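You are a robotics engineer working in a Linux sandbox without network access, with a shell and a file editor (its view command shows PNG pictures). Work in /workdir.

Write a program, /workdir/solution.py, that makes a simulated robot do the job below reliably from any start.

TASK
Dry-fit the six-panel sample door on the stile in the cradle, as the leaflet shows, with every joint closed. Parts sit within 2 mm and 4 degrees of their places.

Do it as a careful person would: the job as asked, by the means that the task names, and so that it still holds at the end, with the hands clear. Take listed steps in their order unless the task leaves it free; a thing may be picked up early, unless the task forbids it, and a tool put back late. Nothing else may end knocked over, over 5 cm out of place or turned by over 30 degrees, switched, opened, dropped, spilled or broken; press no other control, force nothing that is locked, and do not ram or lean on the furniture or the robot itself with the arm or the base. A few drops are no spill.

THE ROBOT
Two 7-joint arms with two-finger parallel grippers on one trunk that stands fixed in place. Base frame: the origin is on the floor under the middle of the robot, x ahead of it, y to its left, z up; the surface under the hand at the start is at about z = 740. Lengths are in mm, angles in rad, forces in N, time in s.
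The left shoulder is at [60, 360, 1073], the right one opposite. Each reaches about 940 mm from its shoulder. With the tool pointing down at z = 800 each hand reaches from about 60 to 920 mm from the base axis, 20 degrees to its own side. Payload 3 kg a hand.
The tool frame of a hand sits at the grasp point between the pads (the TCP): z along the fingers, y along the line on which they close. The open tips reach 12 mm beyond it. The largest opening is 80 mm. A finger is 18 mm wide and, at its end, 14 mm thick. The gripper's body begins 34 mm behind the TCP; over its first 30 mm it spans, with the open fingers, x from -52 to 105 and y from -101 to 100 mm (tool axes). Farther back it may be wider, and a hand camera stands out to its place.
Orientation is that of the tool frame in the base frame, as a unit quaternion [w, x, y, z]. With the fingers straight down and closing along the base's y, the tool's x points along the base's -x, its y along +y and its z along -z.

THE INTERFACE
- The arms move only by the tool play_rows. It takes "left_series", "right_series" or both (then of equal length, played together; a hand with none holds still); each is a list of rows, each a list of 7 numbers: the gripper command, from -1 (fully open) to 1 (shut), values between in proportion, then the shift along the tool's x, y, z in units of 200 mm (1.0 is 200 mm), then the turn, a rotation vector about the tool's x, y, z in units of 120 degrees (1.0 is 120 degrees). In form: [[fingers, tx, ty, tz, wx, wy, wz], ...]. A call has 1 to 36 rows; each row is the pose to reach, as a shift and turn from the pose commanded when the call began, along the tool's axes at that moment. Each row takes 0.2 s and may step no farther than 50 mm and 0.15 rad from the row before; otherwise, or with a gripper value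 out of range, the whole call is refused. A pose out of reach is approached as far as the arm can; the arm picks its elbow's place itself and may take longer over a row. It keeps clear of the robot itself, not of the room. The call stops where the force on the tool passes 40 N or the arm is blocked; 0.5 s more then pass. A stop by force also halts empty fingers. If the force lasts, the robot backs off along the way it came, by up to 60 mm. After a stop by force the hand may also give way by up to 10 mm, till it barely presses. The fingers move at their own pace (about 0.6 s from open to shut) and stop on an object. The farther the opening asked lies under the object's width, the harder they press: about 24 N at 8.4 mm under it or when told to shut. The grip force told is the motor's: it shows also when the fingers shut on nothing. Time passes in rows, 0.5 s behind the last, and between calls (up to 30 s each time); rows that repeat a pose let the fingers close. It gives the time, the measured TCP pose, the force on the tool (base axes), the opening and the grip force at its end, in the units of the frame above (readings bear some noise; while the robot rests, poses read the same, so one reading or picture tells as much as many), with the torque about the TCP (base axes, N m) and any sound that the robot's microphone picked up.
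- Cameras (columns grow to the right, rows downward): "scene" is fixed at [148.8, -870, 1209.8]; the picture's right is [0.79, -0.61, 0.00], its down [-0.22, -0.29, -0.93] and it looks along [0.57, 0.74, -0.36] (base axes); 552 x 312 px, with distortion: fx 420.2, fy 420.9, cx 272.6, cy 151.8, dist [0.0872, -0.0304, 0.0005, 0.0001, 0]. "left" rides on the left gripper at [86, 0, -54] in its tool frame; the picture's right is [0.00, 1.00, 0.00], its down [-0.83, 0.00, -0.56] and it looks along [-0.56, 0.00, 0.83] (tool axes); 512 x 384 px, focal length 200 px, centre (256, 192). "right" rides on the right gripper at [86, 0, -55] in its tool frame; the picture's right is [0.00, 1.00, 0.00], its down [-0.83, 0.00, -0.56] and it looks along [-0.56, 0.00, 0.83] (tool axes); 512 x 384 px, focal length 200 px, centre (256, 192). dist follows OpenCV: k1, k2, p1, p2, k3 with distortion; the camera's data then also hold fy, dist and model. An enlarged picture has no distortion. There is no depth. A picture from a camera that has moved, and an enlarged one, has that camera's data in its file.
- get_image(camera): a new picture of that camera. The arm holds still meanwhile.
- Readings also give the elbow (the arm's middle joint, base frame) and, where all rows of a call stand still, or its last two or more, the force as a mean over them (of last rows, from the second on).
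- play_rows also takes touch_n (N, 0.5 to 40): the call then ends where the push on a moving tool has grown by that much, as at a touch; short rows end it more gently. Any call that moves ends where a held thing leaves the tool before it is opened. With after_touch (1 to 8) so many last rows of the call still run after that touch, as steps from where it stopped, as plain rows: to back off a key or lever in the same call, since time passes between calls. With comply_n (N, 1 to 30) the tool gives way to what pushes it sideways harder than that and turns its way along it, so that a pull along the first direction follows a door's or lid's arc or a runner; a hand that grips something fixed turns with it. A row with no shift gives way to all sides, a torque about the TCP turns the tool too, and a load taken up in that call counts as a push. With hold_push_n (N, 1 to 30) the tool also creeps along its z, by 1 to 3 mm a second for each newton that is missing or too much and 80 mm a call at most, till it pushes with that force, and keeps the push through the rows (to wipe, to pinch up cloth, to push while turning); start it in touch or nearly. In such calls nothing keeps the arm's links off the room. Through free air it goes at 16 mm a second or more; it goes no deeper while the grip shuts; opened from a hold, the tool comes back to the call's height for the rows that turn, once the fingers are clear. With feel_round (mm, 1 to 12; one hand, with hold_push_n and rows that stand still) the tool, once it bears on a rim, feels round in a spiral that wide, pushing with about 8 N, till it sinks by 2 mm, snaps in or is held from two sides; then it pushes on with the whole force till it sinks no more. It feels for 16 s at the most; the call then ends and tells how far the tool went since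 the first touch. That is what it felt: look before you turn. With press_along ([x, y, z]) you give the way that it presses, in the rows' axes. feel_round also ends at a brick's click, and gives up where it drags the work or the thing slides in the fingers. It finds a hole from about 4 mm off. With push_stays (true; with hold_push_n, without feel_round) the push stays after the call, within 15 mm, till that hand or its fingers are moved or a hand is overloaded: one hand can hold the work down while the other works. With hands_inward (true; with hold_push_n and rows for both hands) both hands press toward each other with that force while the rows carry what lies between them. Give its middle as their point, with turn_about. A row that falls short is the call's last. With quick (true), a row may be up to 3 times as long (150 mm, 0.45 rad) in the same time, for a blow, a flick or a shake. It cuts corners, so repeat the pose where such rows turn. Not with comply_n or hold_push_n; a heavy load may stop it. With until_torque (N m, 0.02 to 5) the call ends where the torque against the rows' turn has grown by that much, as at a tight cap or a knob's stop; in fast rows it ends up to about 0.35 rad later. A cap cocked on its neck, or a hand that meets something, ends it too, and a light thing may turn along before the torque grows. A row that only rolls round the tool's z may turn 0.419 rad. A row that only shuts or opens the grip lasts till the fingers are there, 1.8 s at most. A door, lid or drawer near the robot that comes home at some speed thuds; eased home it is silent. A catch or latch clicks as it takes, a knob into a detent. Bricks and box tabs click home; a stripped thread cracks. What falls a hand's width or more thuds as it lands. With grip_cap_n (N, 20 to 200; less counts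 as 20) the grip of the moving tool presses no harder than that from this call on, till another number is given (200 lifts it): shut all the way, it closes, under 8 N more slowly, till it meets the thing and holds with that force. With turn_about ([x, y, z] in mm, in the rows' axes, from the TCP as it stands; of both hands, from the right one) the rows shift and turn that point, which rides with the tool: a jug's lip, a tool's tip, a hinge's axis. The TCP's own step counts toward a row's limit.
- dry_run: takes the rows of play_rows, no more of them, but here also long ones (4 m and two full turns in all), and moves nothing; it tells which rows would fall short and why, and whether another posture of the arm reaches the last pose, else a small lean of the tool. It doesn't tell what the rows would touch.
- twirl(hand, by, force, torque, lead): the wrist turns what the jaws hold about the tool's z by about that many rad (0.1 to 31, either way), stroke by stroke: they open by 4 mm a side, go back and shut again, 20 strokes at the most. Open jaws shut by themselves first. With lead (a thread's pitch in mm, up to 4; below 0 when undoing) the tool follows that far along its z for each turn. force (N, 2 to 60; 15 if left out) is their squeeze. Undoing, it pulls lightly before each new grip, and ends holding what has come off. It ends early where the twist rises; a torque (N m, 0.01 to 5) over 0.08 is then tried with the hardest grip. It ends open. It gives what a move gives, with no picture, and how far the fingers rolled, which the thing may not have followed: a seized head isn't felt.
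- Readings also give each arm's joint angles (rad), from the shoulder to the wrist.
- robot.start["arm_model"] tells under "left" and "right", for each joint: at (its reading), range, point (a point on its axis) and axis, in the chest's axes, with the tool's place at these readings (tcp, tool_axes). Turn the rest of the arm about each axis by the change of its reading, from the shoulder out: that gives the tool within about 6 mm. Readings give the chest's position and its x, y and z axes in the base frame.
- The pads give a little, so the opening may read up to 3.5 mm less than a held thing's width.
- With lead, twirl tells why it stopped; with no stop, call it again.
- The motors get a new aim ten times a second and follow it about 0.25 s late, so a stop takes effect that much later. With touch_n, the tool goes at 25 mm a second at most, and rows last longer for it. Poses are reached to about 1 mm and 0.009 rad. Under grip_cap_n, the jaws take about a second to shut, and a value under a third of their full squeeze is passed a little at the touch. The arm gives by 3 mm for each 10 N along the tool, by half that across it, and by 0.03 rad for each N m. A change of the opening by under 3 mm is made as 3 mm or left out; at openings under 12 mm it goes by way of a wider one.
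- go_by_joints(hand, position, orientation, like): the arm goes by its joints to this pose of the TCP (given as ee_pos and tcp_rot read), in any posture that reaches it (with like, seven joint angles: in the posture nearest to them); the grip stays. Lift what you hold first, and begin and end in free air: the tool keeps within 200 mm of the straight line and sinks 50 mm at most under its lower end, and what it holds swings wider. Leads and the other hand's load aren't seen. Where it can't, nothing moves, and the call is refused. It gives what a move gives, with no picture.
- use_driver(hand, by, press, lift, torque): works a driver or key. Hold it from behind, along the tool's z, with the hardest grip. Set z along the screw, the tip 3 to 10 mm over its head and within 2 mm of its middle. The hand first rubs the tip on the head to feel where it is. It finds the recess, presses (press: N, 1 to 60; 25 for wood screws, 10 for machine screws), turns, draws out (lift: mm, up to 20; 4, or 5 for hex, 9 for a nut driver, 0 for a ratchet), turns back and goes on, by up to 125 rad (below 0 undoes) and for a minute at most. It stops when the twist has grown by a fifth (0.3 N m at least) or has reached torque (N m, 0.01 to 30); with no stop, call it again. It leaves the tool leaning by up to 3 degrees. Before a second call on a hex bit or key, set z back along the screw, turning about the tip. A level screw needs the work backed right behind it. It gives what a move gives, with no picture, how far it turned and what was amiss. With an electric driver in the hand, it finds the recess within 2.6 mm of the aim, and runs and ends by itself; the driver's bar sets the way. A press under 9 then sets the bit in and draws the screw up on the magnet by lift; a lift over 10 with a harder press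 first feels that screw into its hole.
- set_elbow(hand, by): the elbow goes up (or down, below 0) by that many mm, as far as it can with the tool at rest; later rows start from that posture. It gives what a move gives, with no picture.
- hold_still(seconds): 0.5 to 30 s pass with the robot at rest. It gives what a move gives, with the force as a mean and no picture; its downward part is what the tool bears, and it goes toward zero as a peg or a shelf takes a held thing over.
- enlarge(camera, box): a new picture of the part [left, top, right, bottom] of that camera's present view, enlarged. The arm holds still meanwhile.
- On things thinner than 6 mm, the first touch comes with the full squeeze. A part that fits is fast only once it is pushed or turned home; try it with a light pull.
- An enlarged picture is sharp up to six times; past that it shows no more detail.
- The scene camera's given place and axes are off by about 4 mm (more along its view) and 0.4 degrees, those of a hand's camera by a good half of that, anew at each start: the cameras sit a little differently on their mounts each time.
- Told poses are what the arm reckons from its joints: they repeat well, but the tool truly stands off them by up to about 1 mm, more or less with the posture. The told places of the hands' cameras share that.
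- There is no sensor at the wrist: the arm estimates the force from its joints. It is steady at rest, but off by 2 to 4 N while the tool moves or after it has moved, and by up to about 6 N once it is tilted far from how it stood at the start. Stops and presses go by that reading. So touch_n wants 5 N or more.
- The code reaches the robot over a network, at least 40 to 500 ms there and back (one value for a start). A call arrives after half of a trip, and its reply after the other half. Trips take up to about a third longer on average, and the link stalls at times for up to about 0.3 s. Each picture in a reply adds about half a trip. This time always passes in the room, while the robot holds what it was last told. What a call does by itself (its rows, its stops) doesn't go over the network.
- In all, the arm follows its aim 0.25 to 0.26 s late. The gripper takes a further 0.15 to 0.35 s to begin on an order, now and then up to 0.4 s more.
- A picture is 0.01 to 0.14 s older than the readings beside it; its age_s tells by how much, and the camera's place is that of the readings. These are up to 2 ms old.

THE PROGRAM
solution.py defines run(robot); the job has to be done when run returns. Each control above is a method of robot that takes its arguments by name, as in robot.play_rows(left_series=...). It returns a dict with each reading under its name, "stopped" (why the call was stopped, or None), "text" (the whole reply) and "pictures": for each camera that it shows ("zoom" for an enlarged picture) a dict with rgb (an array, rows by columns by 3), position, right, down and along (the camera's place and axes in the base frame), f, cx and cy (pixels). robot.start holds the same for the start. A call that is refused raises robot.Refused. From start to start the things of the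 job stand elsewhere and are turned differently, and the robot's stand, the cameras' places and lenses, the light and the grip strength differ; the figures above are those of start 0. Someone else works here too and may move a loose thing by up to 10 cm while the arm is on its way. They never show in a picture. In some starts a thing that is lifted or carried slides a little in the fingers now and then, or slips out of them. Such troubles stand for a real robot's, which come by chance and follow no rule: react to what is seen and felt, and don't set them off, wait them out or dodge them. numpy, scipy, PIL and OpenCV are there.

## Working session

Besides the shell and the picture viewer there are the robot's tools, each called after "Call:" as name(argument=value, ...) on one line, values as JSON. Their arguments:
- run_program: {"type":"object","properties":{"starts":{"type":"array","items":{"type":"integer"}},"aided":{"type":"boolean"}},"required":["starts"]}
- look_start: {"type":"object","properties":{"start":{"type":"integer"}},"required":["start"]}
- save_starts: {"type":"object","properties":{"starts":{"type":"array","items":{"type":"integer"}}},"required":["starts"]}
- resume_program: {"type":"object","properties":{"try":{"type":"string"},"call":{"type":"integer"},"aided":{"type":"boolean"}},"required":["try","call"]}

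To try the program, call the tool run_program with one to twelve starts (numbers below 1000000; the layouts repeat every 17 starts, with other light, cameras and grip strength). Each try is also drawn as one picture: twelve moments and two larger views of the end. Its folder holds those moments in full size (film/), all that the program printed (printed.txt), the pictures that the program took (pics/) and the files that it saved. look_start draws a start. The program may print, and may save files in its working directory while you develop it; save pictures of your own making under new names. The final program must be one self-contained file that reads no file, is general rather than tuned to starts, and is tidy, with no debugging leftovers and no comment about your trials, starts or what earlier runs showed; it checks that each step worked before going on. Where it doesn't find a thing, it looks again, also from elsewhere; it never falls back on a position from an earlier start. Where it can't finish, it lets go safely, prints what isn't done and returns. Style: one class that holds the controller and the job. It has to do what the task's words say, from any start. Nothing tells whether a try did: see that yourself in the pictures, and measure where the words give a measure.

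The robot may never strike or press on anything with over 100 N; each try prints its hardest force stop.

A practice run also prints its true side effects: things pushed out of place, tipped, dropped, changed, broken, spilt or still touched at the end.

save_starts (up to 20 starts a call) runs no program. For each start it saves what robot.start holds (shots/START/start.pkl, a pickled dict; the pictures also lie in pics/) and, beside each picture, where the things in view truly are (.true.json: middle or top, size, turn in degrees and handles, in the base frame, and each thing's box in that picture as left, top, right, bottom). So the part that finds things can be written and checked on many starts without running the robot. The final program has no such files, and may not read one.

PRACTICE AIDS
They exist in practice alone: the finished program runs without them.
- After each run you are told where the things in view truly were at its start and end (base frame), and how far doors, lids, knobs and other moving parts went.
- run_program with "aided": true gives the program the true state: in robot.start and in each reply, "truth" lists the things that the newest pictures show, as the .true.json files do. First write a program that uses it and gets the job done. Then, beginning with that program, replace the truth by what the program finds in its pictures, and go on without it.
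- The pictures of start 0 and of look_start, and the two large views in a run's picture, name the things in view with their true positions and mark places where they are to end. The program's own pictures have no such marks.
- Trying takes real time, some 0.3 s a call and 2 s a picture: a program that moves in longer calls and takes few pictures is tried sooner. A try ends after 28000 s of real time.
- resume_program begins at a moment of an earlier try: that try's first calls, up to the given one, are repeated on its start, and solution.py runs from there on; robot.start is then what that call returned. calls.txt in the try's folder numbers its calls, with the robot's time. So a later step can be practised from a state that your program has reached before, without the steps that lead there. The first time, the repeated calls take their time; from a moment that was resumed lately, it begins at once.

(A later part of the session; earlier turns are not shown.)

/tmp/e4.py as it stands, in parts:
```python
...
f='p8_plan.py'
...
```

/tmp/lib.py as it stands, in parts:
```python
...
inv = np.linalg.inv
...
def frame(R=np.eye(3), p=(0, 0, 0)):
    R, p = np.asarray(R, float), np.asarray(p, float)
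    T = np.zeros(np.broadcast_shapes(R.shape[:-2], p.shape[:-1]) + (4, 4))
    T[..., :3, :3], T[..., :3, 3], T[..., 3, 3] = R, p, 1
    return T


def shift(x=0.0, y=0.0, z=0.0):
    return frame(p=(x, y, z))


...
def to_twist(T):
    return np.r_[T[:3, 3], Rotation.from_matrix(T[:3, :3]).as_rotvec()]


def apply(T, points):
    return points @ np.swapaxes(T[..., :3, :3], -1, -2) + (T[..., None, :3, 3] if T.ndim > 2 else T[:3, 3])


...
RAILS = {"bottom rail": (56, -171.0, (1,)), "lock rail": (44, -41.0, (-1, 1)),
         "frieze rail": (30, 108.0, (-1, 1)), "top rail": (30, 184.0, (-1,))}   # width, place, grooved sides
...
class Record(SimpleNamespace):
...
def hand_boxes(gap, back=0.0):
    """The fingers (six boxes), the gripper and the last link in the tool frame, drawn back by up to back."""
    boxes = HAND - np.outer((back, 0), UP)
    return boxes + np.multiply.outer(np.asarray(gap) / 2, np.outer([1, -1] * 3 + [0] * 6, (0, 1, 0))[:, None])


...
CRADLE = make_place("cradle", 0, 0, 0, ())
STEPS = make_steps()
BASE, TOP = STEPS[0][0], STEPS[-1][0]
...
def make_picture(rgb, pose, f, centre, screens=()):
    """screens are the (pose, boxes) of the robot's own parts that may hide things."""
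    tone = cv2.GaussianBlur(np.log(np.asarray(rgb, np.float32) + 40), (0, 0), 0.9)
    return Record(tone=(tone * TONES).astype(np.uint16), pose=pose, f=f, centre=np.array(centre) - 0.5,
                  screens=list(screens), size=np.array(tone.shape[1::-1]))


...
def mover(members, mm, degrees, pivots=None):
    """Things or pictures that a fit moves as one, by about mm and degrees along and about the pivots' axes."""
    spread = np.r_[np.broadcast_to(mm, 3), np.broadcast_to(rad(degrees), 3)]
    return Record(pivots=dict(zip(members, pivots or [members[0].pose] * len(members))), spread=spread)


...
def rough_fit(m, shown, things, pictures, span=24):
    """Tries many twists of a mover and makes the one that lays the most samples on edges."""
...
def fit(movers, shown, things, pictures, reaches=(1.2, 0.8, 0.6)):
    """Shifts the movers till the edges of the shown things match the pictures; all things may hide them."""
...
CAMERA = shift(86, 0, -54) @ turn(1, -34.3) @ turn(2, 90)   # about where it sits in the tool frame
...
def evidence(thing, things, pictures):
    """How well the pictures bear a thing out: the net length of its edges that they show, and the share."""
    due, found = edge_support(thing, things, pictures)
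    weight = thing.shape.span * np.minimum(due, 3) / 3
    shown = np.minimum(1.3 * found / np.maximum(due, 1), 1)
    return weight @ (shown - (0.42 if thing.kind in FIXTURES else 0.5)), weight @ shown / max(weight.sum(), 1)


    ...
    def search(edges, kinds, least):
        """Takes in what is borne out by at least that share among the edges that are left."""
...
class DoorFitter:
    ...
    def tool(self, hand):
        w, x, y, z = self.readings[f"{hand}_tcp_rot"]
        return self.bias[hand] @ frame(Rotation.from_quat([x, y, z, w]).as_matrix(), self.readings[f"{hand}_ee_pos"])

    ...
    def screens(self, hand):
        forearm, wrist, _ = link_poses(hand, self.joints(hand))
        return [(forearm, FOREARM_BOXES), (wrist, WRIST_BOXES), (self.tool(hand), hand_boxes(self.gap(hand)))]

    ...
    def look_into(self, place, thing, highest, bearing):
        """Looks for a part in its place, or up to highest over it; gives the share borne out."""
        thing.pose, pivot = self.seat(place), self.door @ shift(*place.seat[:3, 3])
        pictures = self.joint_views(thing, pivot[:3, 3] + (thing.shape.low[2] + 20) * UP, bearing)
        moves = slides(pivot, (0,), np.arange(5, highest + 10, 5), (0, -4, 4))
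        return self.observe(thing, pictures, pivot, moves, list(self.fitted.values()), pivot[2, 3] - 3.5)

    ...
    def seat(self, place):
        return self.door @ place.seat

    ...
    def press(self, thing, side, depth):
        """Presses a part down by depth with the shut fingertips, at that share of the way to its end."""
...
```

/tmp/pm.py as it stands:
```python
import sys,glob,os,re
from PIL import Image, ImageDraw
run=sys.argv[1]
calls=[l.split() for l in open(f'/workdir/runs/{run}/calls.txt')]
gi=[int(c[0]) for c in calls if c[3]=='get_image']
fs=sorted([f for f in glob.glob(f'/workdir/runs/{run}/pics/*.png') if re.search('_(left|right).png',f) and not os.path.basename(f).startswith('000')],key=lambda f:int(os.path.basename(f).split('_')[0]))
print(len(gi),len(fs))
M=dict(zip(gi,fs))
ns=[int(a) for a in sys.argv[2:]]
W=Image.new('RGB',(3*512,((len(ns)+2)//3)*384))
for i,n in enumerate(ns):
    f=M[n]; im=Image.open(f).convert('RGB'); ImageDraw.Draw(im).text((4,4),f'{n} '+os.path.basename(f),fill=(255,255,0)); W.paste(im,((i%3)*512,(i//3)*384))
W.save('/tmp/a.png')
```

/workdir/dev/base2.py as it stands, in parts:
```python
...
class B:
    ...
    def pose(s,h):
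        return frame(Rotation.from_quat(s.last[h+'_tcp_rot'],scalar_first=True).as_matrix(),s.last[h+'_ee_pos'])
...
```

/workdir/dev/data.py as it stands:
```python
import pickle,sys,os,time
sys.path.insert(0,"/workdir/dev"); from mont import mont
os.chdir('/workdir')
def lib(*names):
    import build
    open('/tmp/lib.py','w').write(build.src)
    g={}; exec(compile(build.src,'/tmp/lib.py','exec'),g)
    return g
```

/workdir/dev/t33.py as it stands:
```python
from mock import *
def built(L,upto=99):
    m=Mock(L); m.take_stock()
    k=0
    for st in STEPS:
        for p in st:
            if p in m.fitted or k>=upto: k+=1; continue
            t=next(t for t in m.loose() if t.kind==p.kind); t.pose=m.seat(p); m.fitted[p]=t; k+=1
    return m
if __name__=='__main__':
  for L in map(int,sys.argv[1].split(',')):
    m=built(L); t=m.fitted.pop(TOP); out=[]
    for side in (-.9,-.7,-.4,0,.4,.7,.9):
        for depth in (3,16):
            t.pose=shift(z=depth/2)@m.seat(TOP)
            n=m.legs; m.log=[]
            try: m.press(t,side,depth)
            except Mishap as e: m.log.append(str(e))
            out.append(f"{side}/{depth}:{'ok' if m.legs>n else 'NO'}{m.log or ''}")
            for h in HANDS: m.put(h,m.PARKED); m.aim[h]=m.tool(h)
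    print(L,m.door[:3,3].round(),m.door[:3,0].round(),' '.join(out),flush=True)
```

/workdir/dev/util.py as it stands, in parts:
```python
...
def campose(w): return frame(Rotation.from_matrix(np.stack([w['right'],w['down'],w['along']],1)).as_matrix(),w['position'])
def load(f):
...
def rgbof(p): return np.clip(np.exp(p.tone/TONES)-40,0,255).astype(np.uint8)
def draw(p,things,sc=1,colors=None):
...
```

```bash
cd /workdir && cat runs/028_start108/pics/2372_left.json; echo; cat runs/028_start108/pics/2373_zoom.json; echo; sed -n 285,456p solution.py; sed -n 783,865p solution.py; cat dev/util.py
```

```text
{"position": [691.6, 129.3, 995.1], "right": [-0.1728, 0.867, -0.4674], "down": [0.1265, 0.4902, 0.8623], "along": [0.9767, 0.09, -0.1944], "f": 200.1, "cx": 256.0, "cy": 192.0, "age_s": 0.111}
{"position": [691.6, 129.3, 995.1], "right": [-0.1728, 0.867, -0.4674], "down": [0.1265, 0.4902, 0.8623], "along": [0.9767, 0.09, -0.1944], "f": 400.1, "cx": 512.0, "cy": 384.0, "age_s": 0.094}

def make_picture(rgb, pose, f, centre, screens=()):
    """screens are the (pose, boxes) of the robot's own parts that may hide things."""
    tone = cv2.GaussianBlur(np.log(np.asarray(rgb, np.float32) + 40), (0, 0), 0.9)
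    return Record(tone=(tone * TONES).astype(np.uint16), pose=pose, f=f, centre=np.array(centre) - 0.5,
                  screens=list(screens), size=np.array(tone.shape[1::-1]))


def project(picture, points):
    """Pixel places and depths of points."""
    local = apply(inv(picture.pose), points)
    depth = np.maximum(local[..., 2], 1e-3)
    return picture.centre + picture.f * local[..., :2] / depth[..., None], depth


def in_frame(picture, pixels, border=4):
    return ((pixels > border) & (pixels < picture.size - 1 - border)).all(-1)


def sample(image, pixels):
    return cv2.remap(image, pixels.astype(np.float32), None, cv2.INTER_LINEAR, borderMode=cv2.BORDER_REPLICATE)


def through_box(eye, points, low, high):
    """Which sight lines pass through a box."""
    way = points - eye
    way = np.where(abs(way) < 1e-9, 1e-9, way)
    a, b = (low - eye) / way, (high - eye) / way
    return np.maximum(np.minimum(a, b).max(-1), 0) < np.minimum(np.maximum(a, b).min(-1), 1)


def hidden(eye, points, things, screens=(), own=None):
    """Which points can't be seen from eye. Things other than own count a little larger than they are."""
    out = np.zeros(len(points), bool)
    for pose, boxes in screens:
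        back = inv(pose)
        out |= through_box(apply(back, eye), apply(back, points)[:, None], boxes[:, 0] - 1, boxes[:, 1] + 1).any(1)
    for thing in things:
        back, shape = inv(thing.pose), thing.shape
        start, ends = apply(back, eye), apply(back, points)
        near = np.flatnonzero(through_box(start, ends, shape.low, shape.high) & ~out)
        if len(near):
            normals, way = shape.planes[..., :3], ends[near] - start
            rate = np.einsum("pkj,nj->npk", normals, way)
            rate[abs(rate) < 1e-9] = 1e-9
            cross = -(normals @ start + shape.planes[..., 3] + (0.03 if thing is own else 0)) / rate
            enter = np.where(rate < 0, cross, 0).max(2)
            leave = np.minimum(np.where(rate > 0, cross, 1).min(2), 1 - 1.5 / length(way)[:, None])
            out[near] = (enter < leave).any(1)
    return out


def seen_samples(picture, thing, things):
    """Indices of the edge samples of thing that the picture shows."""
    shape, eye = thing.shape, picture.pose[:3, 3]
    sight = unit(apply(inv(thing.pose), eye) - shape.at)
    facing = (shape.normals @ sight[..., None]).max((1, 2)) > 0.05
    facing &= abs((sight * shape.along).sum(1)) < 0.95
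    points = apply(thing.pose, shape.at)
    index = np.flatnonzero(facing & in_frame(picture, project(picture, points)[0]))
    others = [t for t in things if t is not thing]
    return index[~hidden(eye, points[index], [thing] + others, picture.screens, thing)] if len(index) else index


def edge_profiles(picture, thing, index, span):
    """Looks across each sample, up to span pixels away, for edges.

    Returns the strength of the edge at each pixel (0 where there is none) and its place, the pixels
    per mm and how far a shift of the sample (base axes) carries it across.
    """
    R = picture.pose[:3, :3]
    pixels, depth = project(picture, apply(thing.pose, thing.shape.at[index]))
    slant, scale = (pixels - picture.centre) / picture.f, picture.f / depth
    along = thing.shape.along[index] @ thing.pose[:3, :3].T @ R
    tangent = unit(along[:, :2] - slant * along[:, 2:])
    normal = tangent[:, ::-1] * (1, -1)
    steps = np.arange(-np.ceil(span) - 2, np.ceil(span) + 3)
    spots = pixels[:, None] + steps[:, None] * normal[:, None]
    ahead, behind = (sample(picture.tone, spots + side * tangent[:, None]) / TONES for side in (1, -1))
    tone = ahead + behind
    strength = length(tone[:, 2:] - tone[:, :-2]) / 4 - 0.35 * length(ahead - behind)[:, 1:-1]
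    before, middle, after = strength[:, :-2], strength[:, 1:-1], strength[:, 2:]
    peaks = np.where((middle >= before) & (middle > after), np.maximum(middle, 0), 0)
    vertex = 0.5 * (before - after) / np.minimum(before - 2 * middle + after, -1e-6)
    places = steps[2:-2] + np.where(peaks > 0, vertex, 0)
    return peaks, places, scale, np.c_[normal, -(normal * slant).sum(1)] @ R.T * scale[:, None]


def edge_offsets(picture, thing, index, reach):
    """Like edge_profiles, but only for each sample's likeliest edge within about reach mm."""
    depth = np.median(project(picture, apply(thing.pose, thing.shape.at[index]))[1])
    span = np.clip(reach * picture.f / depth, 2, 30)
    peaks, places, scale, pull = edge_profiles(picture, thing, index, span)
    best = np.arange(len(index)), (np.sqrt(np.minimum(peaks, 0.2)) * np.exp(-(places / span) ** 2 * 1.5)).argmax(1)
    return peaks[best], places[best], scale, pull


def mover(members, mm, degrees, pivots=None):
    """Things or pictures that a fit moves as one, by about mm and degrees along and about the pivots' axes."""
    spread = np.r_[np.broadcast_to(mm, 3), np.broadcast_to(rad(degrees), 3)]
    return Record(pivots=dict(zip(members, pivots or [members[0].pose] * len(members))), spread=spread)


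def displace(m, twist):
    for member, pivot in m.pivots.items():
        member.pose = pivot @ from_twist(twist) @ inv(pivot) @ member.pose


def leverage(m, picture, thing, index, pull):
    """How far a twist of the mover carries the samples across their edges in a picture."""
    sign, T = (1, m.pivots[thing]) if thing in m.pivots else (-1, m.pivots[picture])
    arms = apply(thing.pose, thing.shape.at[index]) - T[:3, 3]
    return sign * np.hstack([pull @ T[:3, :3], np.cross(arms, pull) @ T[:3, :3]])


def rough_fit(m, shown, things, pictures, span=24):
    """Tries many twists of a mover and makes the one that lays the most samples on edges."""
    found, levers = [], []
    for thing, picture in itertools.product(shown, pictures):
        if (thing in m.pivots) != (picture in m.pivots) and len(index := seen_samples(picture, thing, things)):
            peaks, _, scale, pull = edge_profiles(picture, thing, index, span)
            found.append(np.clip(peaks / 0.04 - 0.25, 0, 1) * np.minimum(3 / scale, 1)[:, None])
            levers.append(leverage(m, picture, thing, index, pull) * m.spread)
    if not found:
        return
    stride = sum(map(len, found)) // 400 + 1
    found, levers = (np.concatenate(rows)[::stride].astype(np.float32) for rows in (found, levers))
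    best, random = np.zeros((1, 6)), np.random.default_rng(0)
    for size, blur in ((1, 1.6), (0.35, 1.1), (0.12, 0.8)):
        table = np.minimum(cv2.GaussianBlur(found, (0, 1), blur) * 2.5 * blur, 1)
        table[:, [0, -1]] = 0
        tries = np.r_[best, np.resize(best, (1000, 6)) + random.normal(0, size, (1000, 6)), np.zeros((1, 6))]
        columns = np.clip(tries @ levers.T + span + 0.5, 0, 2 * span).astype(int)
        score = table[np.arange(len(table)), columns].sum(1) - 1.5 * (tries ** 2).sum(1)
        best = tries[np.argsort(-score)[:25]]
    displace(m, best[0] * m.spread)


def fit(movers, shown, things, pictures, reaches=(1.2, 0.8, 0.6)):
    """Shifts the movers till the edges of the shown things match the pictures; all things may hide them."""
    prior = np.concatenate([m.spread for m in movers]) ** -2.0
    moved = np.zeros(len(prior))
    for k, reach in enumerate(reaches):
        if k % 3 == 0:
            seen = [(t, p, used, index) for t in shown for p in pictures
                    if (used := [n for n, m in enumerate(movers) if (t in m.pivots) != (p in m.pivots)])
                    and len(index := seen_samples(p, t, things)) > 2]
        H, g = np.diag(prior), -prior * moved
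        for thing, picture, used, index in seen:
            strength, offset, scale, pull = edge_offsets(picture, thing, index, reach)
            spread = np.hypot(0.5, 0.25 * reach * scale)
            weight = 0.3 * np.clip(strength / 0.05 - 0.2, 0, 1) / (1 + (offset / spread) ** 2) ** 2 / spread ** 2
            J = np.hstack([leverage(movers[n], picture, thing, index, pull) for n in used])
            columns = np.add.outer(6 * np.array(used), np.arange(6)).ravel()
            H[np.ix_(columns, columns)] += J.T @ (J * weight[:, None])
            g[columns] += J.T @ (weight * offset)
        step = np.linalg.solve(H, g)
        moved += step
        for m, twist in zip(movers, step.reshape(-1, 6)):
            displace(m, twist)


def edge_support(thing, things, pictures, slack=0.7):
    """For each edge sample: in how many pictures it should show, and in how many it does."""
    due, found = np.zeros((2, len(thing.shape.at)))
    for picture in pictures:
        index = seen_samples(picture, thing, things)
        if len(index):
            strength, offset, scale, _ = edge_offsets(picture, thing, index, slack)
            due[index] += 1
            found[index] += np.clip(strength / 0.02 - 0.4, 0, 1) * (abs(offset) < np.maximum(1.0, slack * scale))
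    return due, found
            best.append(pose)
    return best


def evidence(thing, things, pictures):
    """How well the pictures bear a thing out: the net length of its edges that they show, and the share."""
    due, found = edge_support(thing, things, pictures)
    weight = thing.shape.span * np.minimum(due, 3) / 3
    shown = np.minimum(1.3 * found / np.maximum(due, 1), 1)
    return weight @ (shown - (0.42 if thing.kind in FIXTURES else 0.5)), weight @ shown / max(weight.sum(), 1)


def best_way_round(thing, things, pictures):
    """Turns a thing end for end or over if its grooves, mortises or marks show that way."""
    turns = [np.eye(4)]
    for half_turn in (turn(axis, 180) for axis in range(3) if thing.kind not in FIXTURES):
        if not any(np.allclose(half_turn, t @ f) for t in turns for f in thing.shape.flips):
            turns.append(half_turn)
    others = [t for t in things if t is not thing]
    scores = [evidence(make_thing(thing.kind, thing.pose @ t), others, pictures) for t in turns]
    best = max(range(len(turns)), key=scores.__getitem__)
    thing.pose = thing.pose @ turns[best]
    return scores[best]


def slider(thing, pivot):
    """The mover of a thing that slides and turns in the x-z plane of pivot, and hardly leaves it."""
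    return mover([thing], (2, 0.5, 2), (0.6, 2, 0.6), [pivot])


def lying(thing):
    """The pivot of a thing that slides on the table."""
    return frame(rot(0, np.pi / 2), thing.pose[:3, 3])


def locate(thing, things, pictures, pivot, moves=(), floor=None):
    """Fits a thing where it is or, if that shows clearly better, after one of the moves; gives the share borne out.

    With a floor, all the moves are tried, and the thing's middle can't lie under that height.
    """
    others, grip = [t for t in things if t is not thing], inv(thing.pose) @ pivot

    def tried(pose):
        trial = make_thing(thing.kind, pose)
        rough_fit(slider(trial, pose @ grip), [trial], others, pictures)
        fit([slider(trial, trial.pose @ grip)], [trial], others, pictures)
        if floor and trial.pose[2, 3] < floor:
            trial.pose = pose
        trial.score, trial.share = evidence(trial, others, pictures)
        return trial

    start, best = thing.pose, tried(thing.pose)
    for stage, enough in (("near", 0.9), ("twin", 0.95), ("far", 0.95 if floor else 0.8), ("near", 0.9)):
        if best.share < enough:
            poses = {"near": [move @ best.pose for move in slides(best.pose @ grip, (-3, 0, 3), (-3, 0, 3), (0,))],
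                     "twin": [best.pose @ twin for twin in thing.shape.twins],
                     "far": [move @ (start if floor else best.pose) for move in moves]}[stage]
            poses = [pose for pose in poses if not floor or pose[2, 3] > floor]
            rival = max(map(tried, poses), key=lambda t: t.score, default=best)
            if rival.score > best.score + (3 if stage == "near" else 8 + 0.15 * abs(best.score)):
                best = rival
    thing.pose = best.pose
    return best.share


def groove_signs(rail, things, pictures):
    """For both edges of a rail: above 0 as far as the pictures show a groove, below 0 as far as they show none."""
    signs, others = np.zeros(2), [t for t in things if t is not rail]
    for k, side in enumerate((-1, 1)):
        x = side * rail.shape.high[0]
        lips = [((x, y, -58), (x, y, 58), (side, 0, 0)) for y in (-GROOVE, GROOVE)]
        probe = Record(pose=rail.pose, shape=make_shape([block(1, 1, 1)], marks=lips))
        for picture in pictures:
            index = seen_samples(picture, probe, others)
            if len(index) > 4:
                strength, offset, scale, pull = edge_offsets(picture, probe, index, 0.7)
                found = np.clip(strength / 0.02 - 0.4, 0, 1) * (abs(offset) < np.maximum(1.2, 0.6 * scale))
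                resolved = np.clip(abs(pull @ rail.pose[:3, 1]) * GROOVE - 2, 0, 3)
                signs[k] += resolved @ (found - 0.55) / len(probe.shape.at)
    return signs


def nearest(pictures, thing, count=7):
from data import *
G=lib(); globals().update(G)
def stitch(wide,tiles):
    out=np.zeros((768,1024,3),np.float32)
    for t,(u,v) in zip(tiles,((0,0),(256,0),(0,192),(256,192))):
        a=cv2.resize(t['rgb'],(256,192),interpolation=cv2.INTER_AREA).astype(np.float32).reshape(-1,3); b=wide['rgb'][v:v+192,u:u+256].reshape(-1,3).astype(np.float32)
        ok=(a.max(1)<240)&(b.max(1)<240)
        out[2*v:2*v+384,2*u:2*u+512]=t['rgb']*(b[ok].sum(0)/a[ok].sum(0))
    return out
def campose(w): return frame(Rotation.from_matrix(np.stack([w['right'],w['down'],w['along']],1)).as_matrix(),w['position'])
def load(f):
    P=[];T={}
    for v in pickle.load(open(f,'rb')):
        w=v['pics'][0]; C=campose(v['pics'][2])
        hb=hand_boxes(80)
        p=make_picture(stitch(w,v['pics'][1:5]),C,v['pics'][1]['f'],(512,384),[(v['tool'],hb[:7])]); p.hand=v['hand']; p.tool=v['tool']; p.told=C; p.raw=v; p.drift=max(apart(C,campose(x))[0] for x in v['pics'][1:])
        P.append(p)
        for t in v['truth']: T[t['name'],tuple(t['centre'])]=t
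    return P,list(T.values())
def rgbof(p): return np.clip(np.exp(p.tone/TONES)-40,0,255).astype(np.uint8)
def draw(p,things,sc=1,colors=None):
    im=rgbof(p)
    if sc!=1: im=cv2.resize(im,None,fx=sc,fy=sc,interpolation=cv2.INTER_CUBIC)
    for t in things:
        i=seen_samples(p,t,things)
        if not len(i): continue
        s,o,scale,_=edge_offsets(p,t,i,.7); ok=(s>.015)&(abs(o)<np.maximum(1,.7*scale))
        d=t.shape.along[i]*t.shape.span[i,None]*.25
        a=(project(p,apply(t.pose,t.shape.at[i]-d))[0]+.5)*sc-.5; b=(project(p,apply(t.pose,t.shape.at[i]+d))[0]+.5)*sc-.5
        for x,y,k in zip(a,b,ok): cv2.line(im,tuple((x*16).astype(int).tolist()),tuple((y*16).astype(int).tolist()),(0,90,255) if k else (255,0,0),1,cv2.LINE_AA,4)
    return im
def kindof(n): return n.replace('door ','').replace('raised ','')
def fromtruth(T):
    out=[]
    for t in T:
        if t['tilt'] in (0,180) and 'door rail' not in t['name'] and t['name']!='leaflet':
            out.append(make_thing(kindof(t['name']),shift(*t['centre'])@turn(2,t['yaw'])@turn(0,t['tilt'])))
            if t['name']=='door stile' and t['centre'][2]==768: out.append(make_thing('cradle',out[-1].pose))
    return out
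def pp(T): return ' '.join(f'{v:7.2f}' for v in np.r_[T[:3,3],Rotation.from_matrix(T[:3,:3]).as_euler('ZYX',degrees=True)])

def edges_report(thing,things,P,reach=1.2,minoff=.12,fold=(1,1,0)):
    sh=thing.shape; H=np.zeros((len(sh.at),3,3)); g=np.zeros((len(sh.at),3)); n=np.zeros(len(sh.at))
    for p in P:
        i=seen_samples(p,thing,things)
        if not len(i): continue
        s,o,sc,pull=edge_offsets(p,thing,i,reach); w=np.clip(s/.05-.2,0,1)/(1+(o/sc/reach)**2); pl=pull@thing.pose[:3,:3]
        H[i]+=pl[:,:,None]*pl[:,None]*w[:,None,None]; g[i]+=pl*(w*o)[:,None]; n[i]+=w
    sg=np.where((sh.at<0)&np.array(fold,bool),-1,1); at=sh.at*sg; al=abs(sh.along); foot=(at-al*(at*al).sum(1)[:,None]).round(1)
    H=H*sg[:,:,None]*sg[:,None]; g=g*sg
    key=np.c_[al.round(1),foot]; u,iv=np.unique(key,axis=0,return_inverse=True)
    for k in range(len(u)):
        m=iv.ravel()==k
        if n[m].sum()<12: continue
        d=np.linalg.solve(H[m].sum(0)+np.eye(3)*5,g[m].sum(0))
        if length(d)>minoff: print('  ',thing.kind,'xyz'[u[k,:3].argmax()],u[k,3:],'->',d.round(2),int(n[m].sum()))
np.set_printoptions(precision=2,suppress=True,linewidth=160)
def unpack(V):
    P=[]
    for v in V:
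        p=make_picture(cv2.imdecode(v['rgb'],1),v['pose'],v['f'],v['centre'],v['screens']); p.tool=v['tool']; p.hand=v.get('hand','right' if len(P)<6 else 'left'); P.append(p)
    return P
def loadS(L): return unpack(pickle.load(open(f'data/S{L}.pkl','rb')))
def truthof(L): return pickle.load(open('data/truth.pkl','rb'))[L]
```

```bash
cd /workdir/dev && export OMP_NUM_THREADS=1 && cat > t34.py <<'E'
from t33 import *
import glob,re,json
from PIL import Image
def files(run):
    calls=[l.split() for l in open(f'/workdir/runs/{run}/calls.txt')]
    gi=[int(c[0]) for c in calls if c[3]=='get_image']
    fs=sorted([f for f in glob.glob(f'/workdir/runs/{run}/pics/*.png') if re.search('_(left|right).png',f) and not os.path.basename(f).startswith('000')],key=lambda f:int(os.path.basename(f).split('_')[0]))
    return dict(zip(gi,fs))
def loadpic(f,gap=80):
    d=os.path.dirname(f); n,h=os.path.basename(f)[:-4].split('_'); n=int(n)
    w=json.load(open(f[:-4]+'.json')); whole=np.array(Image.open(f).convert('RGB'))
    rows,columns=whole.shape[:2]
    rgb=cv2.resize(whole,None,fx=2,fy=2,interpolation=cv2.INTER_CUBIC).astype(np.float32)
    for k,(left,top) in enumerate(itertools.product((0, columns // 2), (0, rows // 2))):
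        z=np.array(Image.open(f'{d}/{n+1+k:03d}_zoom.png').convert('RGB'))
        fine=cv2.resize(z,(columns,rows)).astype(np.float32)
        coarse = rgb[2 * top:2 * top + rows, 2 * left:2 * left + columns]
        weight = np.where(np.maximum(fine, coarse) < 240, np.float32(1), np.float32(0.01))
        gain = np.divide(*[cv2.blur(cv2.blur(image * weight, (61, 61)), (61, 61)) + 0.01 for image in (coarse, fine)])
        coarse[:] = np.where(fine < 248, fine * gain, np.maximum(fine * gain, coarse))
    C=campose(w); tool=C@inv(CAMERA)
    p=make_picture(rgb,C,2*w['f'],(2*w['cx'],2*w['cy']),[(tool,hand_boxes(gap)[:7])]); p.hand=h; p.tool=tool
    return p
def err(m,place,thing): return to_twist(inv(m.door @ shift(*place.seat[:3, 3])) @ thing.pose @ frame(place.seat[:3, :3].T))*(1,1,1,57.3,57.3,57.3)
if __name__=='__main__':
    M=files('028_start108')
    for ns in ((2301,2309),(2318,2326),(2339,2347),(2358,2368),(2381,2388),(2397,2406)):
        m=built(6); t=m.fitted.pop(TOP); P=[loadpic(M[n]) for n in ns]
        m.joint_views=lambda *a,**k:P
        t0=time.time(); sh=DoorFitter.look_into(m,TOP,t,float(sys.argv[1]),0)
        print(ns,'share %.2f'%sh,err(m,TOP,t),'%.0fs'%(time.time()-t0),[round(evidence(x,m.things,P)[1],2) for x in m.fitted.values()])
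        Image.fromarray(np.hstack([draw(p,m.things) for p in P])).save(f'/tmp/l{ns[0]}.png')
E
python3 t34.py 6; python3 t34.py 0
```

```text
(2301, 2309) share 0.97 [ 0.9  -1.54 11.46  0.91  3.34  0.59] 1s [np.float64(0.82), np.float64(0.97), np.float64(0.96), np.float64(0.58), np.float64(0.96), np.float64(0.96), np.float64(0.76), np.float64(0.78), np.float64(0.78), np.float64(0.93), np.float64(0.91), np.float64(0.99), np.float64(0.78), np.float64(0.86), np.float64(0.44)]
(2318, 2326) share 0.93 [ 0.14 -1.79 11.81  0.97  3.32  0.47] 1s [np.float64(0.75), np.float64(0.86), np.float64(0.78), np.float64(0.58), np.float64(0.84), np.float64(0.88), np.float64(0.64), np.float64(0.84), np.float64(0.71), np.float64(0.96), np.float64(0.92), np.float64(0.9), np.float64(0.7), np.float64(0.82), np.float64(0.67)]
(2339, 2347) share 0.95 [ 1.13 -0.77 11.13  0.81  3.29  0.55] 0s [np.float64(0.93), np.float64(0.74), np.float64(0.65), np.float64(0.81), np.float64(0.83), np.float64(1.0), np.float64(0.8), np.float64(0.76), np.float64(0.67), np.float64(0.91), np.float64(0.93), np.float64(0.98), np.float64(0.73), np.float64(0.89), np.float64(0.47)]
(2358, 2368) share 0.96 [ 0.42 -1.2  11.41  0.94  3.35  0.46] 1s [np.float64(0.97), np.float64(0.93), np.float64(0.97), np.float64(0.63), np.float64(0.96), np.float64(0.95), np.float64(0.83), np.float64(0.88), np.float64(0.73), np.float64(0.96), np.float64(0.95), np.float64(0.99), np.float64(0.78), np.float64(0.87), np.float64(0.54)]
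(2381, 2388) share 0.85 [ 4.28 -2.02 11.48  0.65  3.27  0.53] 1s [np.float64(0.91), np.float64(0.74), np.float64(0.6), np.float64(0.72), np.float64(0.8), np.float64(0.96), np.float64(0.59), np.float64(0.9), np.float64(0.8), np.float64(0.76), np.float64(0.92), np.float64(0.97), np.float64(0.86), np.float64(0.82), np.float64(0.59)]
(2397, 2406) share 0.97 [ 1.25 -1.23 11.11  0.01  3.28  0.56] 1s [np.float64(0.88), np.float64(0.68), np.float64(0.68), np.float64(0.63), np.float64(0.77), np.float64(0.81), np.float64(0.84), np.float64(0.31), np.float64(0.19), np.float64(0.89), np.float64(0.95), np.float64(0.82), np.float64(0.84), np.float64(0.77), np.float64(0.82)]
(2301, 2309) share 0.94 [ 0.28 -1.05 11.36  0.91  3.21  0.09] 0s [np.float64(0.91), np.float64(0.97), np.float64(0.95), np.float64(0.59), np.float64(0.96), np.float64(0.97), np.float64(0.72), np.float64(0.78), np.float64(0.78), np.float64(0.93), np.float64(0.92), np.float64(1.0), np.float64(0.84), np.float64(0.88), np.float64(0.45)]
(2318, 2326) share 0.93 [ 0.12 -1.78 11.81  0.99  3.31  0.46] 1s [np.float64(0.75), np.float64(0.86), np.float64(0.78), np.float64(0.56), np.float64(0.84), np.float64(0.88), np.float64(0.64), np.float64(0.84), np.float64(0.71), np.float64(0.96), np.float64(0.92), np.float64(0.9), np.float64(0.7), np.float64(0.82), np.float64(0.67)]
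(2339, 2347) share 0.95 [ 1.13 -0.77 11.13  0.81  3.29  0.55] 0s [np.float64(0.93), np.float64(0.74), np.float64(0.65), np.float64(0.81), np.float64(0.83), np.float64(1.0), np.float64(0.8), np.float64(0.76), np.float64(0.67), np.float64(0.91), np.float64(0.93), np.float64(0.98), np.float64(0.73), np.float64(0.89), np.float64(0.47)]
(2358, 2368) share 0.94 [ 0.5  -0.84 11.32  0.89  3.27  0.18] 0s [np.float64(0.97), np.float64(0.93), np.float64(0.97), np.float64(0.64), np.float64(0.96), np.float64(0.95), np.float64(0.83), np.float64(0.88), np.float64(0.72), np.float64(0.95), np.float64(0.95), np.float64(0.99), np.float64(0.79), np.float64(0.88), np.float64(0.55)]
(2381, 2388) share 0.81 [ 0.95 -1.22  9.79  0.09  3.46  0.63] 1s [np.float64(0.9), np.float64(0.74), np.float64(0.59), np.float64(0.7), np.float64(0.78), np.float64(0.96), np.float64(0.61), np.float64(0.9), np.float64(0.78), np.float64(0.76), np.float64(0.95), np.float64(0.96), np.float64(0.86), np.float64(0.79), np.float64(0.59)]
(2397, 2406) share 0.99 [ 1.29 -1.23 11.11  0.05  3.29  0.56] 1s [np.float64(0.88), np.float64(0.67), np.float64(0.68), np.float64(0.64), np.float64(0.78), np.float64(0.81), np.float64(0.84), np.float64(0.31), np.float64(0.19), np.float64(0.89), np.float64(0.95), np.float64(0.82), np.float64(0.84), np.float64(0.77), np.float64(0.82)]
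```

```bash
cd /workdir/dev && export OMP_NUM_THREADS=1 && cat > t35.py <<'E'
from t34 import *
M=files('028_start108')
m=built(6); t=m.fitted.pop(TOP)
P=[loadpic(M[n]) for n in (2301,2309)]; m.joint_views=lambda *a,**k:P
DoorFitter.look_into(m,TOP,t,6,0); e=err(m,TOP,t); lop=np.radians(e[4])*211
n=m.legs; m.press(t,-np.clip(lop/2,-.7,.7),e[2]+abs(lop)); print('press made:',m.legs>n,'depth',e[2]+abs(lop))
def full(ns,t,label):
    P=[loadpic(M[n]) for n in ns]
    fixed=[m.fitted[CRADLE],m.fitted[BASE]]
    parts=[x for x in m.fitted.values()]+([t] if t else [])
    for p in P:
        c=mover([p],1.5,.3); rough_fit(c,parts,m.things,[p]); fit([c],parts,m.things,[p])
    rails=[m.fitted[p] for p in STEPS[1]]
    mv=[mover([p],1.5,.3) for p in P]+[mover([r],(.5,.3,.3),(1.5,.7,.7),[r.pose@shift(z=-70)]) for r in rails]+([mover([t],2,1)] if t else [])
    fit(mv,fixed+rails+([t] if t else []),m.things,P,(2,1.5,1.2,1,1,.8,.6,.6,.5))
    print(label)
    for r in rails: print('  ',r.kind,'tenon tip',apply(inv(m.door),apply(r.pose,np.array([0,0,83.]))),'share %.2f'%evidence(r,m.things,P)[1])
    if t:
        for _,x,_ in RAILS.values(): print('   stile lip',apply(inv(m.door),apply(t.pose,np.array([x,0,16.]))))
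    return P
P=full((2301,2309,2318,2326,2339,2347,2358,2368,2381,2388,2397,2406,2418,2430),t,'after')
Image.fromarray(np.vstack([np.hstack([rgbof(P[k]) for k in ks]) for ks in ((8,9),(10,13))])).resize((1536,1152)).save('/tmp/a.png')
E
python3 t35.py
```

```text
press made: False depth 23.763866399728673
after
   bottom rail tenon tip [-170.84    0.92  161.89] share 0.92
   lock rail tenon tip [-40.72  -1.02 162.29] share 0.91
   frieze rail tenon tip [108.23   0.35 162.19] share 0.89
   top rail tenon tip [184.06   0.73 161.84] share 0.92
   stile lip [-170.38   -2.62  163.05]
   stile lip [-40.6   -1.28 155.56]
   stile lip [108.14   0.27 146.98]
   stile lip [184.01   1.06 142.61]
```

View /tmp/a.png

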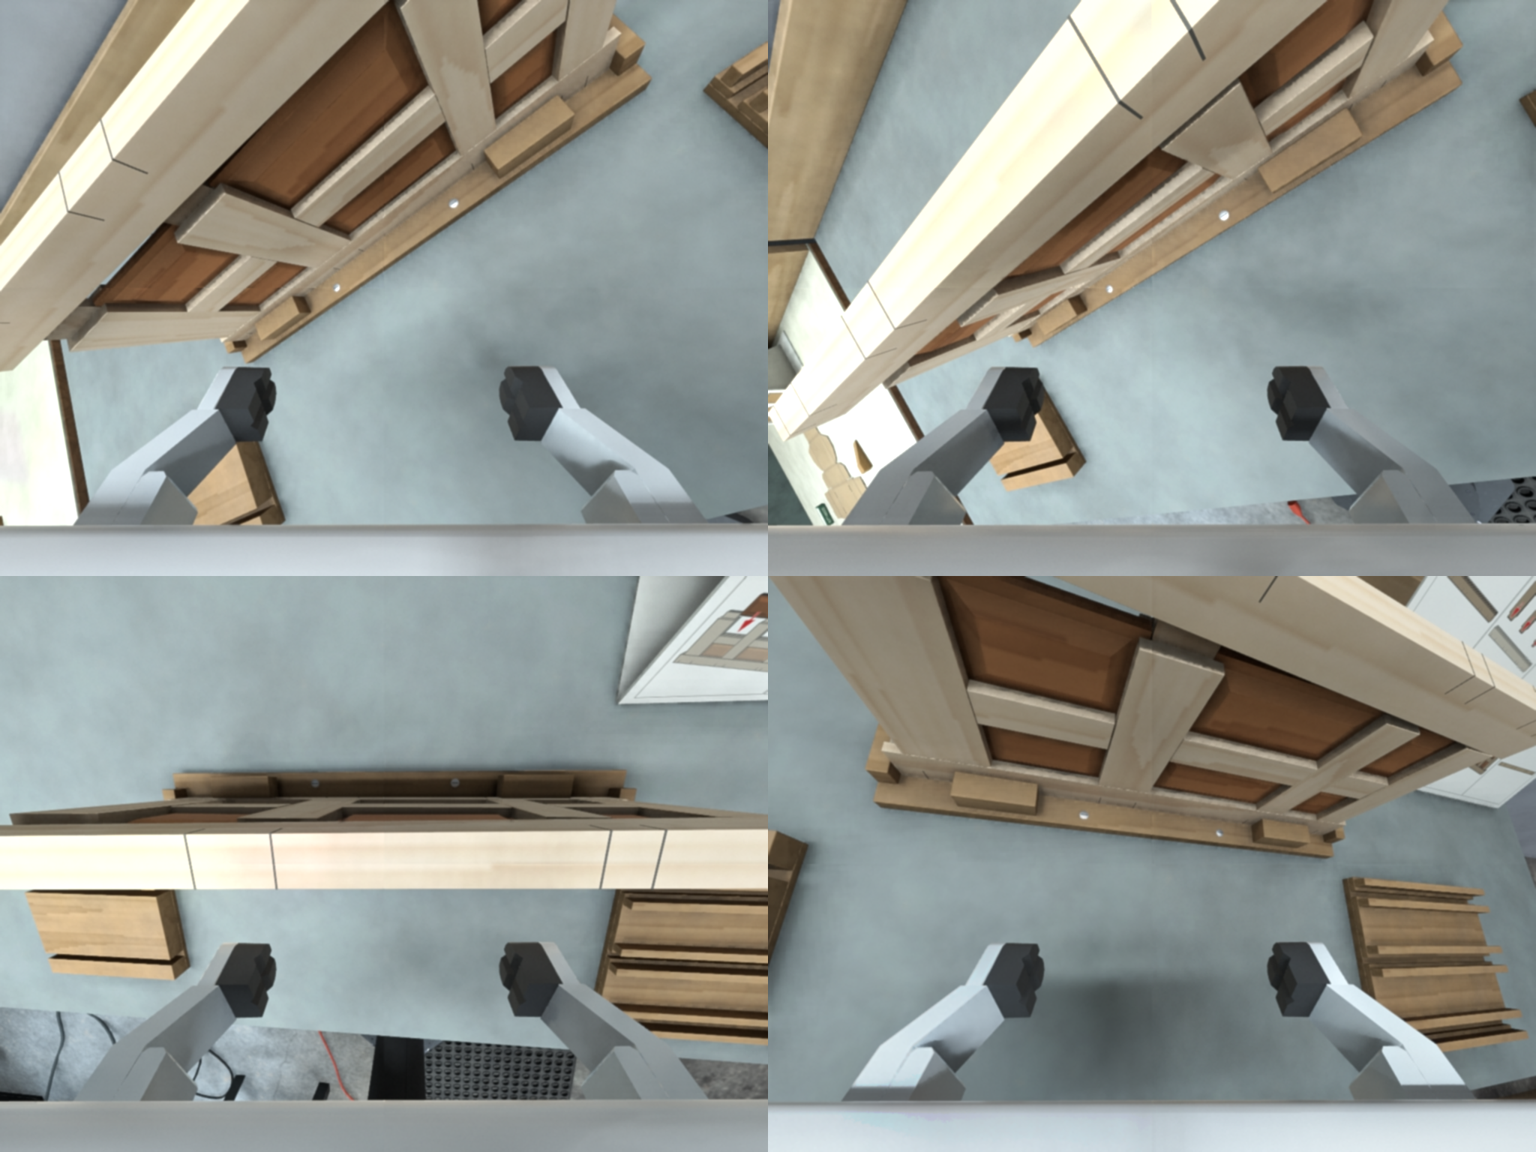

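```bash
cd /workdir/dev && export OMP_NUM_THREADS=1 && cat > t36.py <<'E'
from t34 import *
M=files('028_start108')
for ns in ((2262,2268),(2277,2283),(2277,),(2283,)):
    m=built(6); t=m.fitted.pop(TOP); t.pose=shift(z=25)@t.pose
    P=[loadpic(M[n],80 if 'left' in M[n] else 32) for n in ns]
    parts=list(m.fitted.values())
    for p in P:
        if len(P)>1: p.screens.append((P[1].tool,hand_boxes(32)))
        c=mover([p],1.5,.3); rough_fit(c,parts,m.things,[p]); fit([c],parts,m.things,[p])
    s=mover([t],2,.6); rough_fit(s,[t],m.things,P)
    rails=[m.fitted[p] for p in STEPS[1]]
    mv=[mover([p],1.5,.3) for p in P]+[mover([r],(.5,.3,.3),(.7,.3,.3),[r.pose@shift(z=-70)]) for r in rails]+[mover([t],2,1)]
    fit(mv,parts+[t],m.things,P,(2,1.5,1.2,1,1,.8,.6,.6,.5))
    print(ns,'share %.2f'%evidence(t,m.things,P)[1],err(m,TOP,t),'tool',apply(inv(t.pose),P[-1].tool[:3,3]),P[-1].tool[:3,2])
    for r,(_,x,_) in zip(rails,RAILS.values()): print('  ',r.kind,apply(inv(m.door),apply(r.pose,np.array([0,0,83.]))),apply(inv(m.door),apply(t.pose,np.array([x,0,16.]))))
E
python3 t36.py; cd ../runs; for f in 02[3-6]_*/log.txt; do n=$(grep -n "^INSERT . *[a-z]* stile" $f | tail -1 | cut -d: -f1); [ -n "$n" ] && echo "$f $(sed -n "$n,\$p" $f | grep -E "INSERT|touch_n|PRESS|SEAT|LET_GO|MISHAP" | sed -E 's/play_rows (left|right) //; s/\{.touch_n.: 9\}//' | tr -s ' ' | tr '\n' ' ' | cut -c1-420)"; done
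```

```text
(2262, 2268) share 0.98 [ 0.48  0.06 23.3   0.08 -0.42  0.41] tool [30.16 18.28 -0.7 ] [1. 0. 0.]
   bottom rail [-171.11    0.64  161.78] [-170.39   -1.16  164.05]
   lock rail [-41.35  -1.02 161.87] [-40.4   -0.22 165.  ]
   frieze rail [108.   0. 162.] [108.59   0.86 166.1 ]
   top rail [184.   0. 162.] [184.59   1.41 166.65]
(2277, 2283) share 0.98 [ 0.12 -0.76 25.38  0.34  0.05 -0.04] tool [30.07 17.81 -0.7 ] [ 1.   -0.01  0.  ]
   bottom rail [-171.13   -0.13  161.73] [-170.89   -0.56  167.53]
   lock rail [-41.08  -0.48 161.8 ] [-40.89  -0.64 167.42]
   frieze rail [108.   0. 162.] [108.11  -0.74 167.28]
   top rail [184.   0. 162.] [184.11  -0.79 167.22]
(2277,) share 0.84 [ 0.2  -0.5  25.19  0.24  0.08 -0.03] tool [-160.06   81.03  -72.95] [ 0.74 -0.2  -0.65]
   bottom rail [-171.01   -0.07  161.71] [-170.82   -0.35  167.44]
   lock rail [-41.19  -0.76 161.86] [-40.82  -0.42 167.25]
   frieze rail [108.   0. 162.] [108.18  -0.49 167.04]
   top rail [184.   0. 162.] [184.18  -0.53 166.94]
(2283,) share 1.00 [ 0.37 -0.54 25.29  0.15  0.24 -0.  ] tool [29.82 18.05 -0.82] [ 1.   -0.01  0.  ]
   bottom rail [-171.    0.  162.] [-170.7    -0.49  168.01]
   lock rail [-40.54  -0.08 161.76] [-40.7   -0.5  167.47]
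   frieze rail [108.08   0.35 162.04] [108.3   -0.5  166.84]
   top rail [184.   0. 162.] [184.3   -0.51 166.52]
023_start60/log.txt INSERT left stile ax1 at[-120. 0. 8.] z[-0. -0.3 -1. ] c2.2 rel8 MISHAP the stile slipped out of the left hand SEAT_HOME stile from 1.4  #716 {'touch_n': 10} F [1.1, 1.1, 0.2] [552.7 229.1 754. ]  INSERT left friezeR ax0 at[0. 0. 0.] z[ 1. -0. 0.] c1.0 rel0  #791 F [3.6, -1.6, 2.6] [ 816.8 -108.6 846.4]   LET_GO left gap29.3 grip43 F[3.6, -1.6, 2.6]  SEAT_HOME friezeR from -0.2  #878 {'touch_n': 10} F [0.3, 0.1, -0.6
023_start67/log.txt INSERT left stile ax1 at[-30. 0. 8.] z[ 0. 0.3 -1. ] c0.5 rel0  #499 F [-0.3, 1.7, -0.5] [820.2 228.6 786.3] STOP stopped in row 13 (left hand): the force on the tool changed by as much as was asked; the commanded pose now l  LET_GO left gap21.8 grip44 F[-0.3, 1.7, -0.5]  SEAT_HOME stile from 8.3  PRESS stile [ 0.7 18.53]  #529 {'touch_n': 15} F [1.5, 2.8, 1.9] [820.5 50.9 815.1] STOP stopped in row 6 (left hand): th
024_start77/log.txt INSERT right stile ax1 at[30. -0. -8.] z[ 0. 0.5 -0.9] c1.4 rel0  #2841 F [-0.4, 0.8, 1.2] [820.5 -30.9 960.4]   #2903 F [-0.1, 0.6, 5.1] [820.3 -30.8 935.4]   LET_GO right gap21.8 grip26 F[-0.1, 0.6, 5.1]  SEAT_HOME stile from -0.3 
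024_start78/log.txt INSERT left stile ax1 at[-0. 0. -8.] z[-0. -0.3 -1. ] c0.6 rel0  #2453 F [2.7, 0.5, -1.1] [819.9 150.7 960.4]   #2546 F [1.8, 0.7, 0.4] [819.7 150. 937.8]   LET_GO left gap21.7 grip43 F[1.8, 0.7, 0.4]  SEAT_HOME stile from -0.2 
024_start79/log.txt INSERT left stile ax1 at[ 0. 0. -8.] z[ 0. -0.5 -0.9] c0.8 rel0  #2301 F [-2.4, -0.7, -0.4] [820.1 52.4 961.1]   #2335 F [-0.9, -0.2, 3.5] [820.4 51.2 936.7]   LET_GO left gap21.7 grip36 F[-0.9, -0.2, 3.5]  SEAT_HOME stile from 0.1 
024_start82/log.txt INSERT left stile ax1 at[-30. 0. -8.] z[ 0. -0.3 -1. ] c0.6 rel0  #2333 F [-2.9, -0.8, -1.7] [820.8 230.2 960.7]  MISHAP the stile slipped out of the left hand SEAT_HOME stile from 0.8 
024_start84/log.txt INSERT left stile ax1 at[90. 0. -8.] z[ 0. -0.5 -0.9] c0.6 rel0  #2053 F [0.5, 0.0, 0.3] [820.7 111. 961.4]   #2148 F [0.6, 1.6, 4.8] [820.4 110.7 937.1]   LET_GO left gap21.8 grip34 F[0.6, 1.6, 4.8]  SEAT_HOME stile from -0.1 
025_start68/log.txt INSERT left stile ax1 at[-30. 0. -8.] z[ 0. -0.5 -0.9] c1.4 rel0  #2359 F [1.5, 1.2, 0.8] [820.2 31. 960.6]   #2447 F [1.6, 0.0, 4.7] [820.3 30.8 935.6]   LET_GO left gap21.8 grip28 F[1.6, 0.0, 4.7]  SEAT_HOME stile from 0.0 
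025_start75/log.txt INSERT left stile ax1 at[-30. 0. -8.] z[-0. -0.3 -1. ] c0.5 rel0  #1846 F [0.5, -0.4, -1.5] [820.4 130.3 961. ]   #1907 F [-0.1, -0.5, 0.6] [820.3 131.3 935.2]   LET_GO left gap21.9 grip20 F[-0.1, -0.5, 0.6]  SEAT_HOME stile from -0.3 
025_start76/log.txt INSERT left stile ax1 at[ 0. 0. -8.] z[ 0. -0.5 -0.9] c0.6 rel0  #1680 F [-2.0, -0.4, -1.2] [819.5 150.5 961.4]   #1740 F [-1.3, 0.7, 2.4] [819.3 151.4 937.2]   LET_GO left gap21.9 grip35 F[-1.3, 0.7, 2.4]  SEAT_HOME stile from -0.3 
025_start80/log.txt INSERT left stile ax1 at[ 0. 0. -8.] z[ 0. -0.5 -0.9] c0.6 rel0  #2002 F [1.3, 1.1, -1.8] [820.3 151.2 960.8]   #2089 F [0.3, -0.9, 4.0] [820.7 152.3 935.3]   LET_GO left gap21.7 grip42 F[0.3, -0.9, 4.0]  SEAT_HOME stile from 0.3 
026_start81/log.txt INSERT left stile ax1 at[ 0. 0. -8.] z[ 0. -0.5 -0.9] c0.6 rel0  #2320 F [3.0, 1.0, -2.5] [820.5 102. 960.9]   #2411 F [3.8, 1.7, 2.0] [819.9 100.8 936.7]   LET_GO left gap21.9 grip23 F[3.8, 1.7, 2.0]  SEAT_HOME stile from -0.0 
026_start83/log.txt INSERT left stile ax1 at[-30. 0. -8.] z[-0. -0.5 -0.9] c0.6 rel0  #2093 F [2.9, 0.6, -0.4] [820.1 80.4 960.3]   #2181 F [2.1, -1.1, 4.3] [820.4 81.9 936.7]   LET_GO left gap21.7 grip39 F[2.1, -1.1, 4.3]  SEAT_HOME stile from -0.0 
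026_start86/log.txt INSERT left stile ax1 at[ 0. 0. -8.] z[ 0. -0.5 -0.9] c0.6 rel0  #2111 F [1.8, -1.4, 0.7] [820.7 102.6 960.7]   #2173 F [1.0, 0.1, 3.1] [820. 102.6 936.7]   LET_GO left gap21.8 grip44 F[1.0, 0.1, 3.1]  SEAT_HOME stile from -0.3 
026_start90/log.txt INSERT left stile ax1 at[ 0. 0. -8.] z[ 0. -0.5 -0.9] c0.6 rel0  #1907 F [0.8, 0.2, -4.8] [819.9 101.7 960.3]   #1972 F [0.8, 0.5, -0.7] [820.9 103.2 934.7]   LET_GO left gap22.0 grip27 F[0.8, 0.5, -0.7]  SEAT_HOME stile from -0.2 
026_start91/log.txt INSERT right stile ax2 at[30. 14. 0.] z[ 1. -0. 0.] c2.2 rel12  #2289 F [0.3, -5.4, -4.3] [853.9 -29.7 950.1]   #2341 F [0.2, -4.7, -2.1] [852.7 -31. 937.2]   LET_GO right gap31.6 grip25 F[0.2, -4.7, -2.1]  SEAT_HOME stile from 11.9 
```

```bash
cd /workdir && cat > /tmp/seq.py <<'E'
import sys
calls=[l.split() for l in open(f'/workdir/runs/{sys.argv[1]}/calls.txt')]
a,b=int(sys.argv[2]),int(sys.argv[3]); out='';prev=0
for c in calls:
    n,t,k=int(c[0]),float(c[1]),c[3]
    if a<=n<=b:
        if k=='get_image': out+=f' [{n}] '
        elif k=='go_by_joints': out+='g'
        elif k=='play_rows': out+='p' if t-prev<1.3 else f'P{t-prev:.0f}'
    prev=t
print(out)
E
python3 /tmp/seq.py 028_start106 200 1100
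```

```text
gggg [207] ggggg [218] P5ggg [228] pP3pppP2P2P3 [242] gggP4P3P2P2 [255] P12g [263] pP3pppP2P2P2 [277] ggggg [288] P2ppp [298] P1P1p [307] P1ppP4P2P2P1P2gg [323] P3gg [332] pP3pppP2P2P2 [346] ggP5P2P2P2 [358] P2ggg [368] pP3pppP2P2P2 [382] ggggg [393] P2P2pp [403] pppP4P2ppp [417] P1pp [426] P1ppP4P2P1pp [440] pppP4P2ppp [454] P1ppP4P2P1pp [468] P1ppP4P2P1pp [482] pppP4P2g [494] P2ppp [504] pppP4P2P2P2ggggggggg [526] gggggP2gg [540] g [547] gg [555] gg [563] ggg [572] gg [580] P4ggggg [592] pP3pppP2P2P2 [606] gggggg [618] P2pppggggg [633]  [639] P1P1p [648]  [654] P2ppP4P2P2P2gggggP2g [674] P3ggg [684] P2P3pppP2P2P2 [698] ggP2ggg [710]  [716] P1P3pP1pP2P2P2P2ggg [734] ggggP2ggg [748]  [754] pP3P2P2P2P1ggg [769] ggggg [780] P2pppP2gggg [795]  [801] P1pp [810]  [816] P2ppP4P2P2P2ggggP3ggggg [839] P6ggg [849] P1P3ppP2P2P2 [862] gggg [872] P2pppgggg [886]  [892] P1pp [901]  [907] P1ppP3pppg [921]  [927] P1ppP8P2P2P2P2gggggg [947] P5ggg [957] pP3pppP2P2P2 [971] gggggg [983]  [989] pP3pppP2P2P2P2gggg [1008] ggg [1017] P2pppP3ggggg [1033]  [1039] P2pp [1048]  [1054] P2ppP3pppg [1068]  [1074] P2ppP7P2P2pgggggP3gggg [1097] 
```

```bash
cd /workdir && python3 /tmp/pm.py 028_start106 368 382 393 403 417 454 494 504 540
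```

```text
184 184
```

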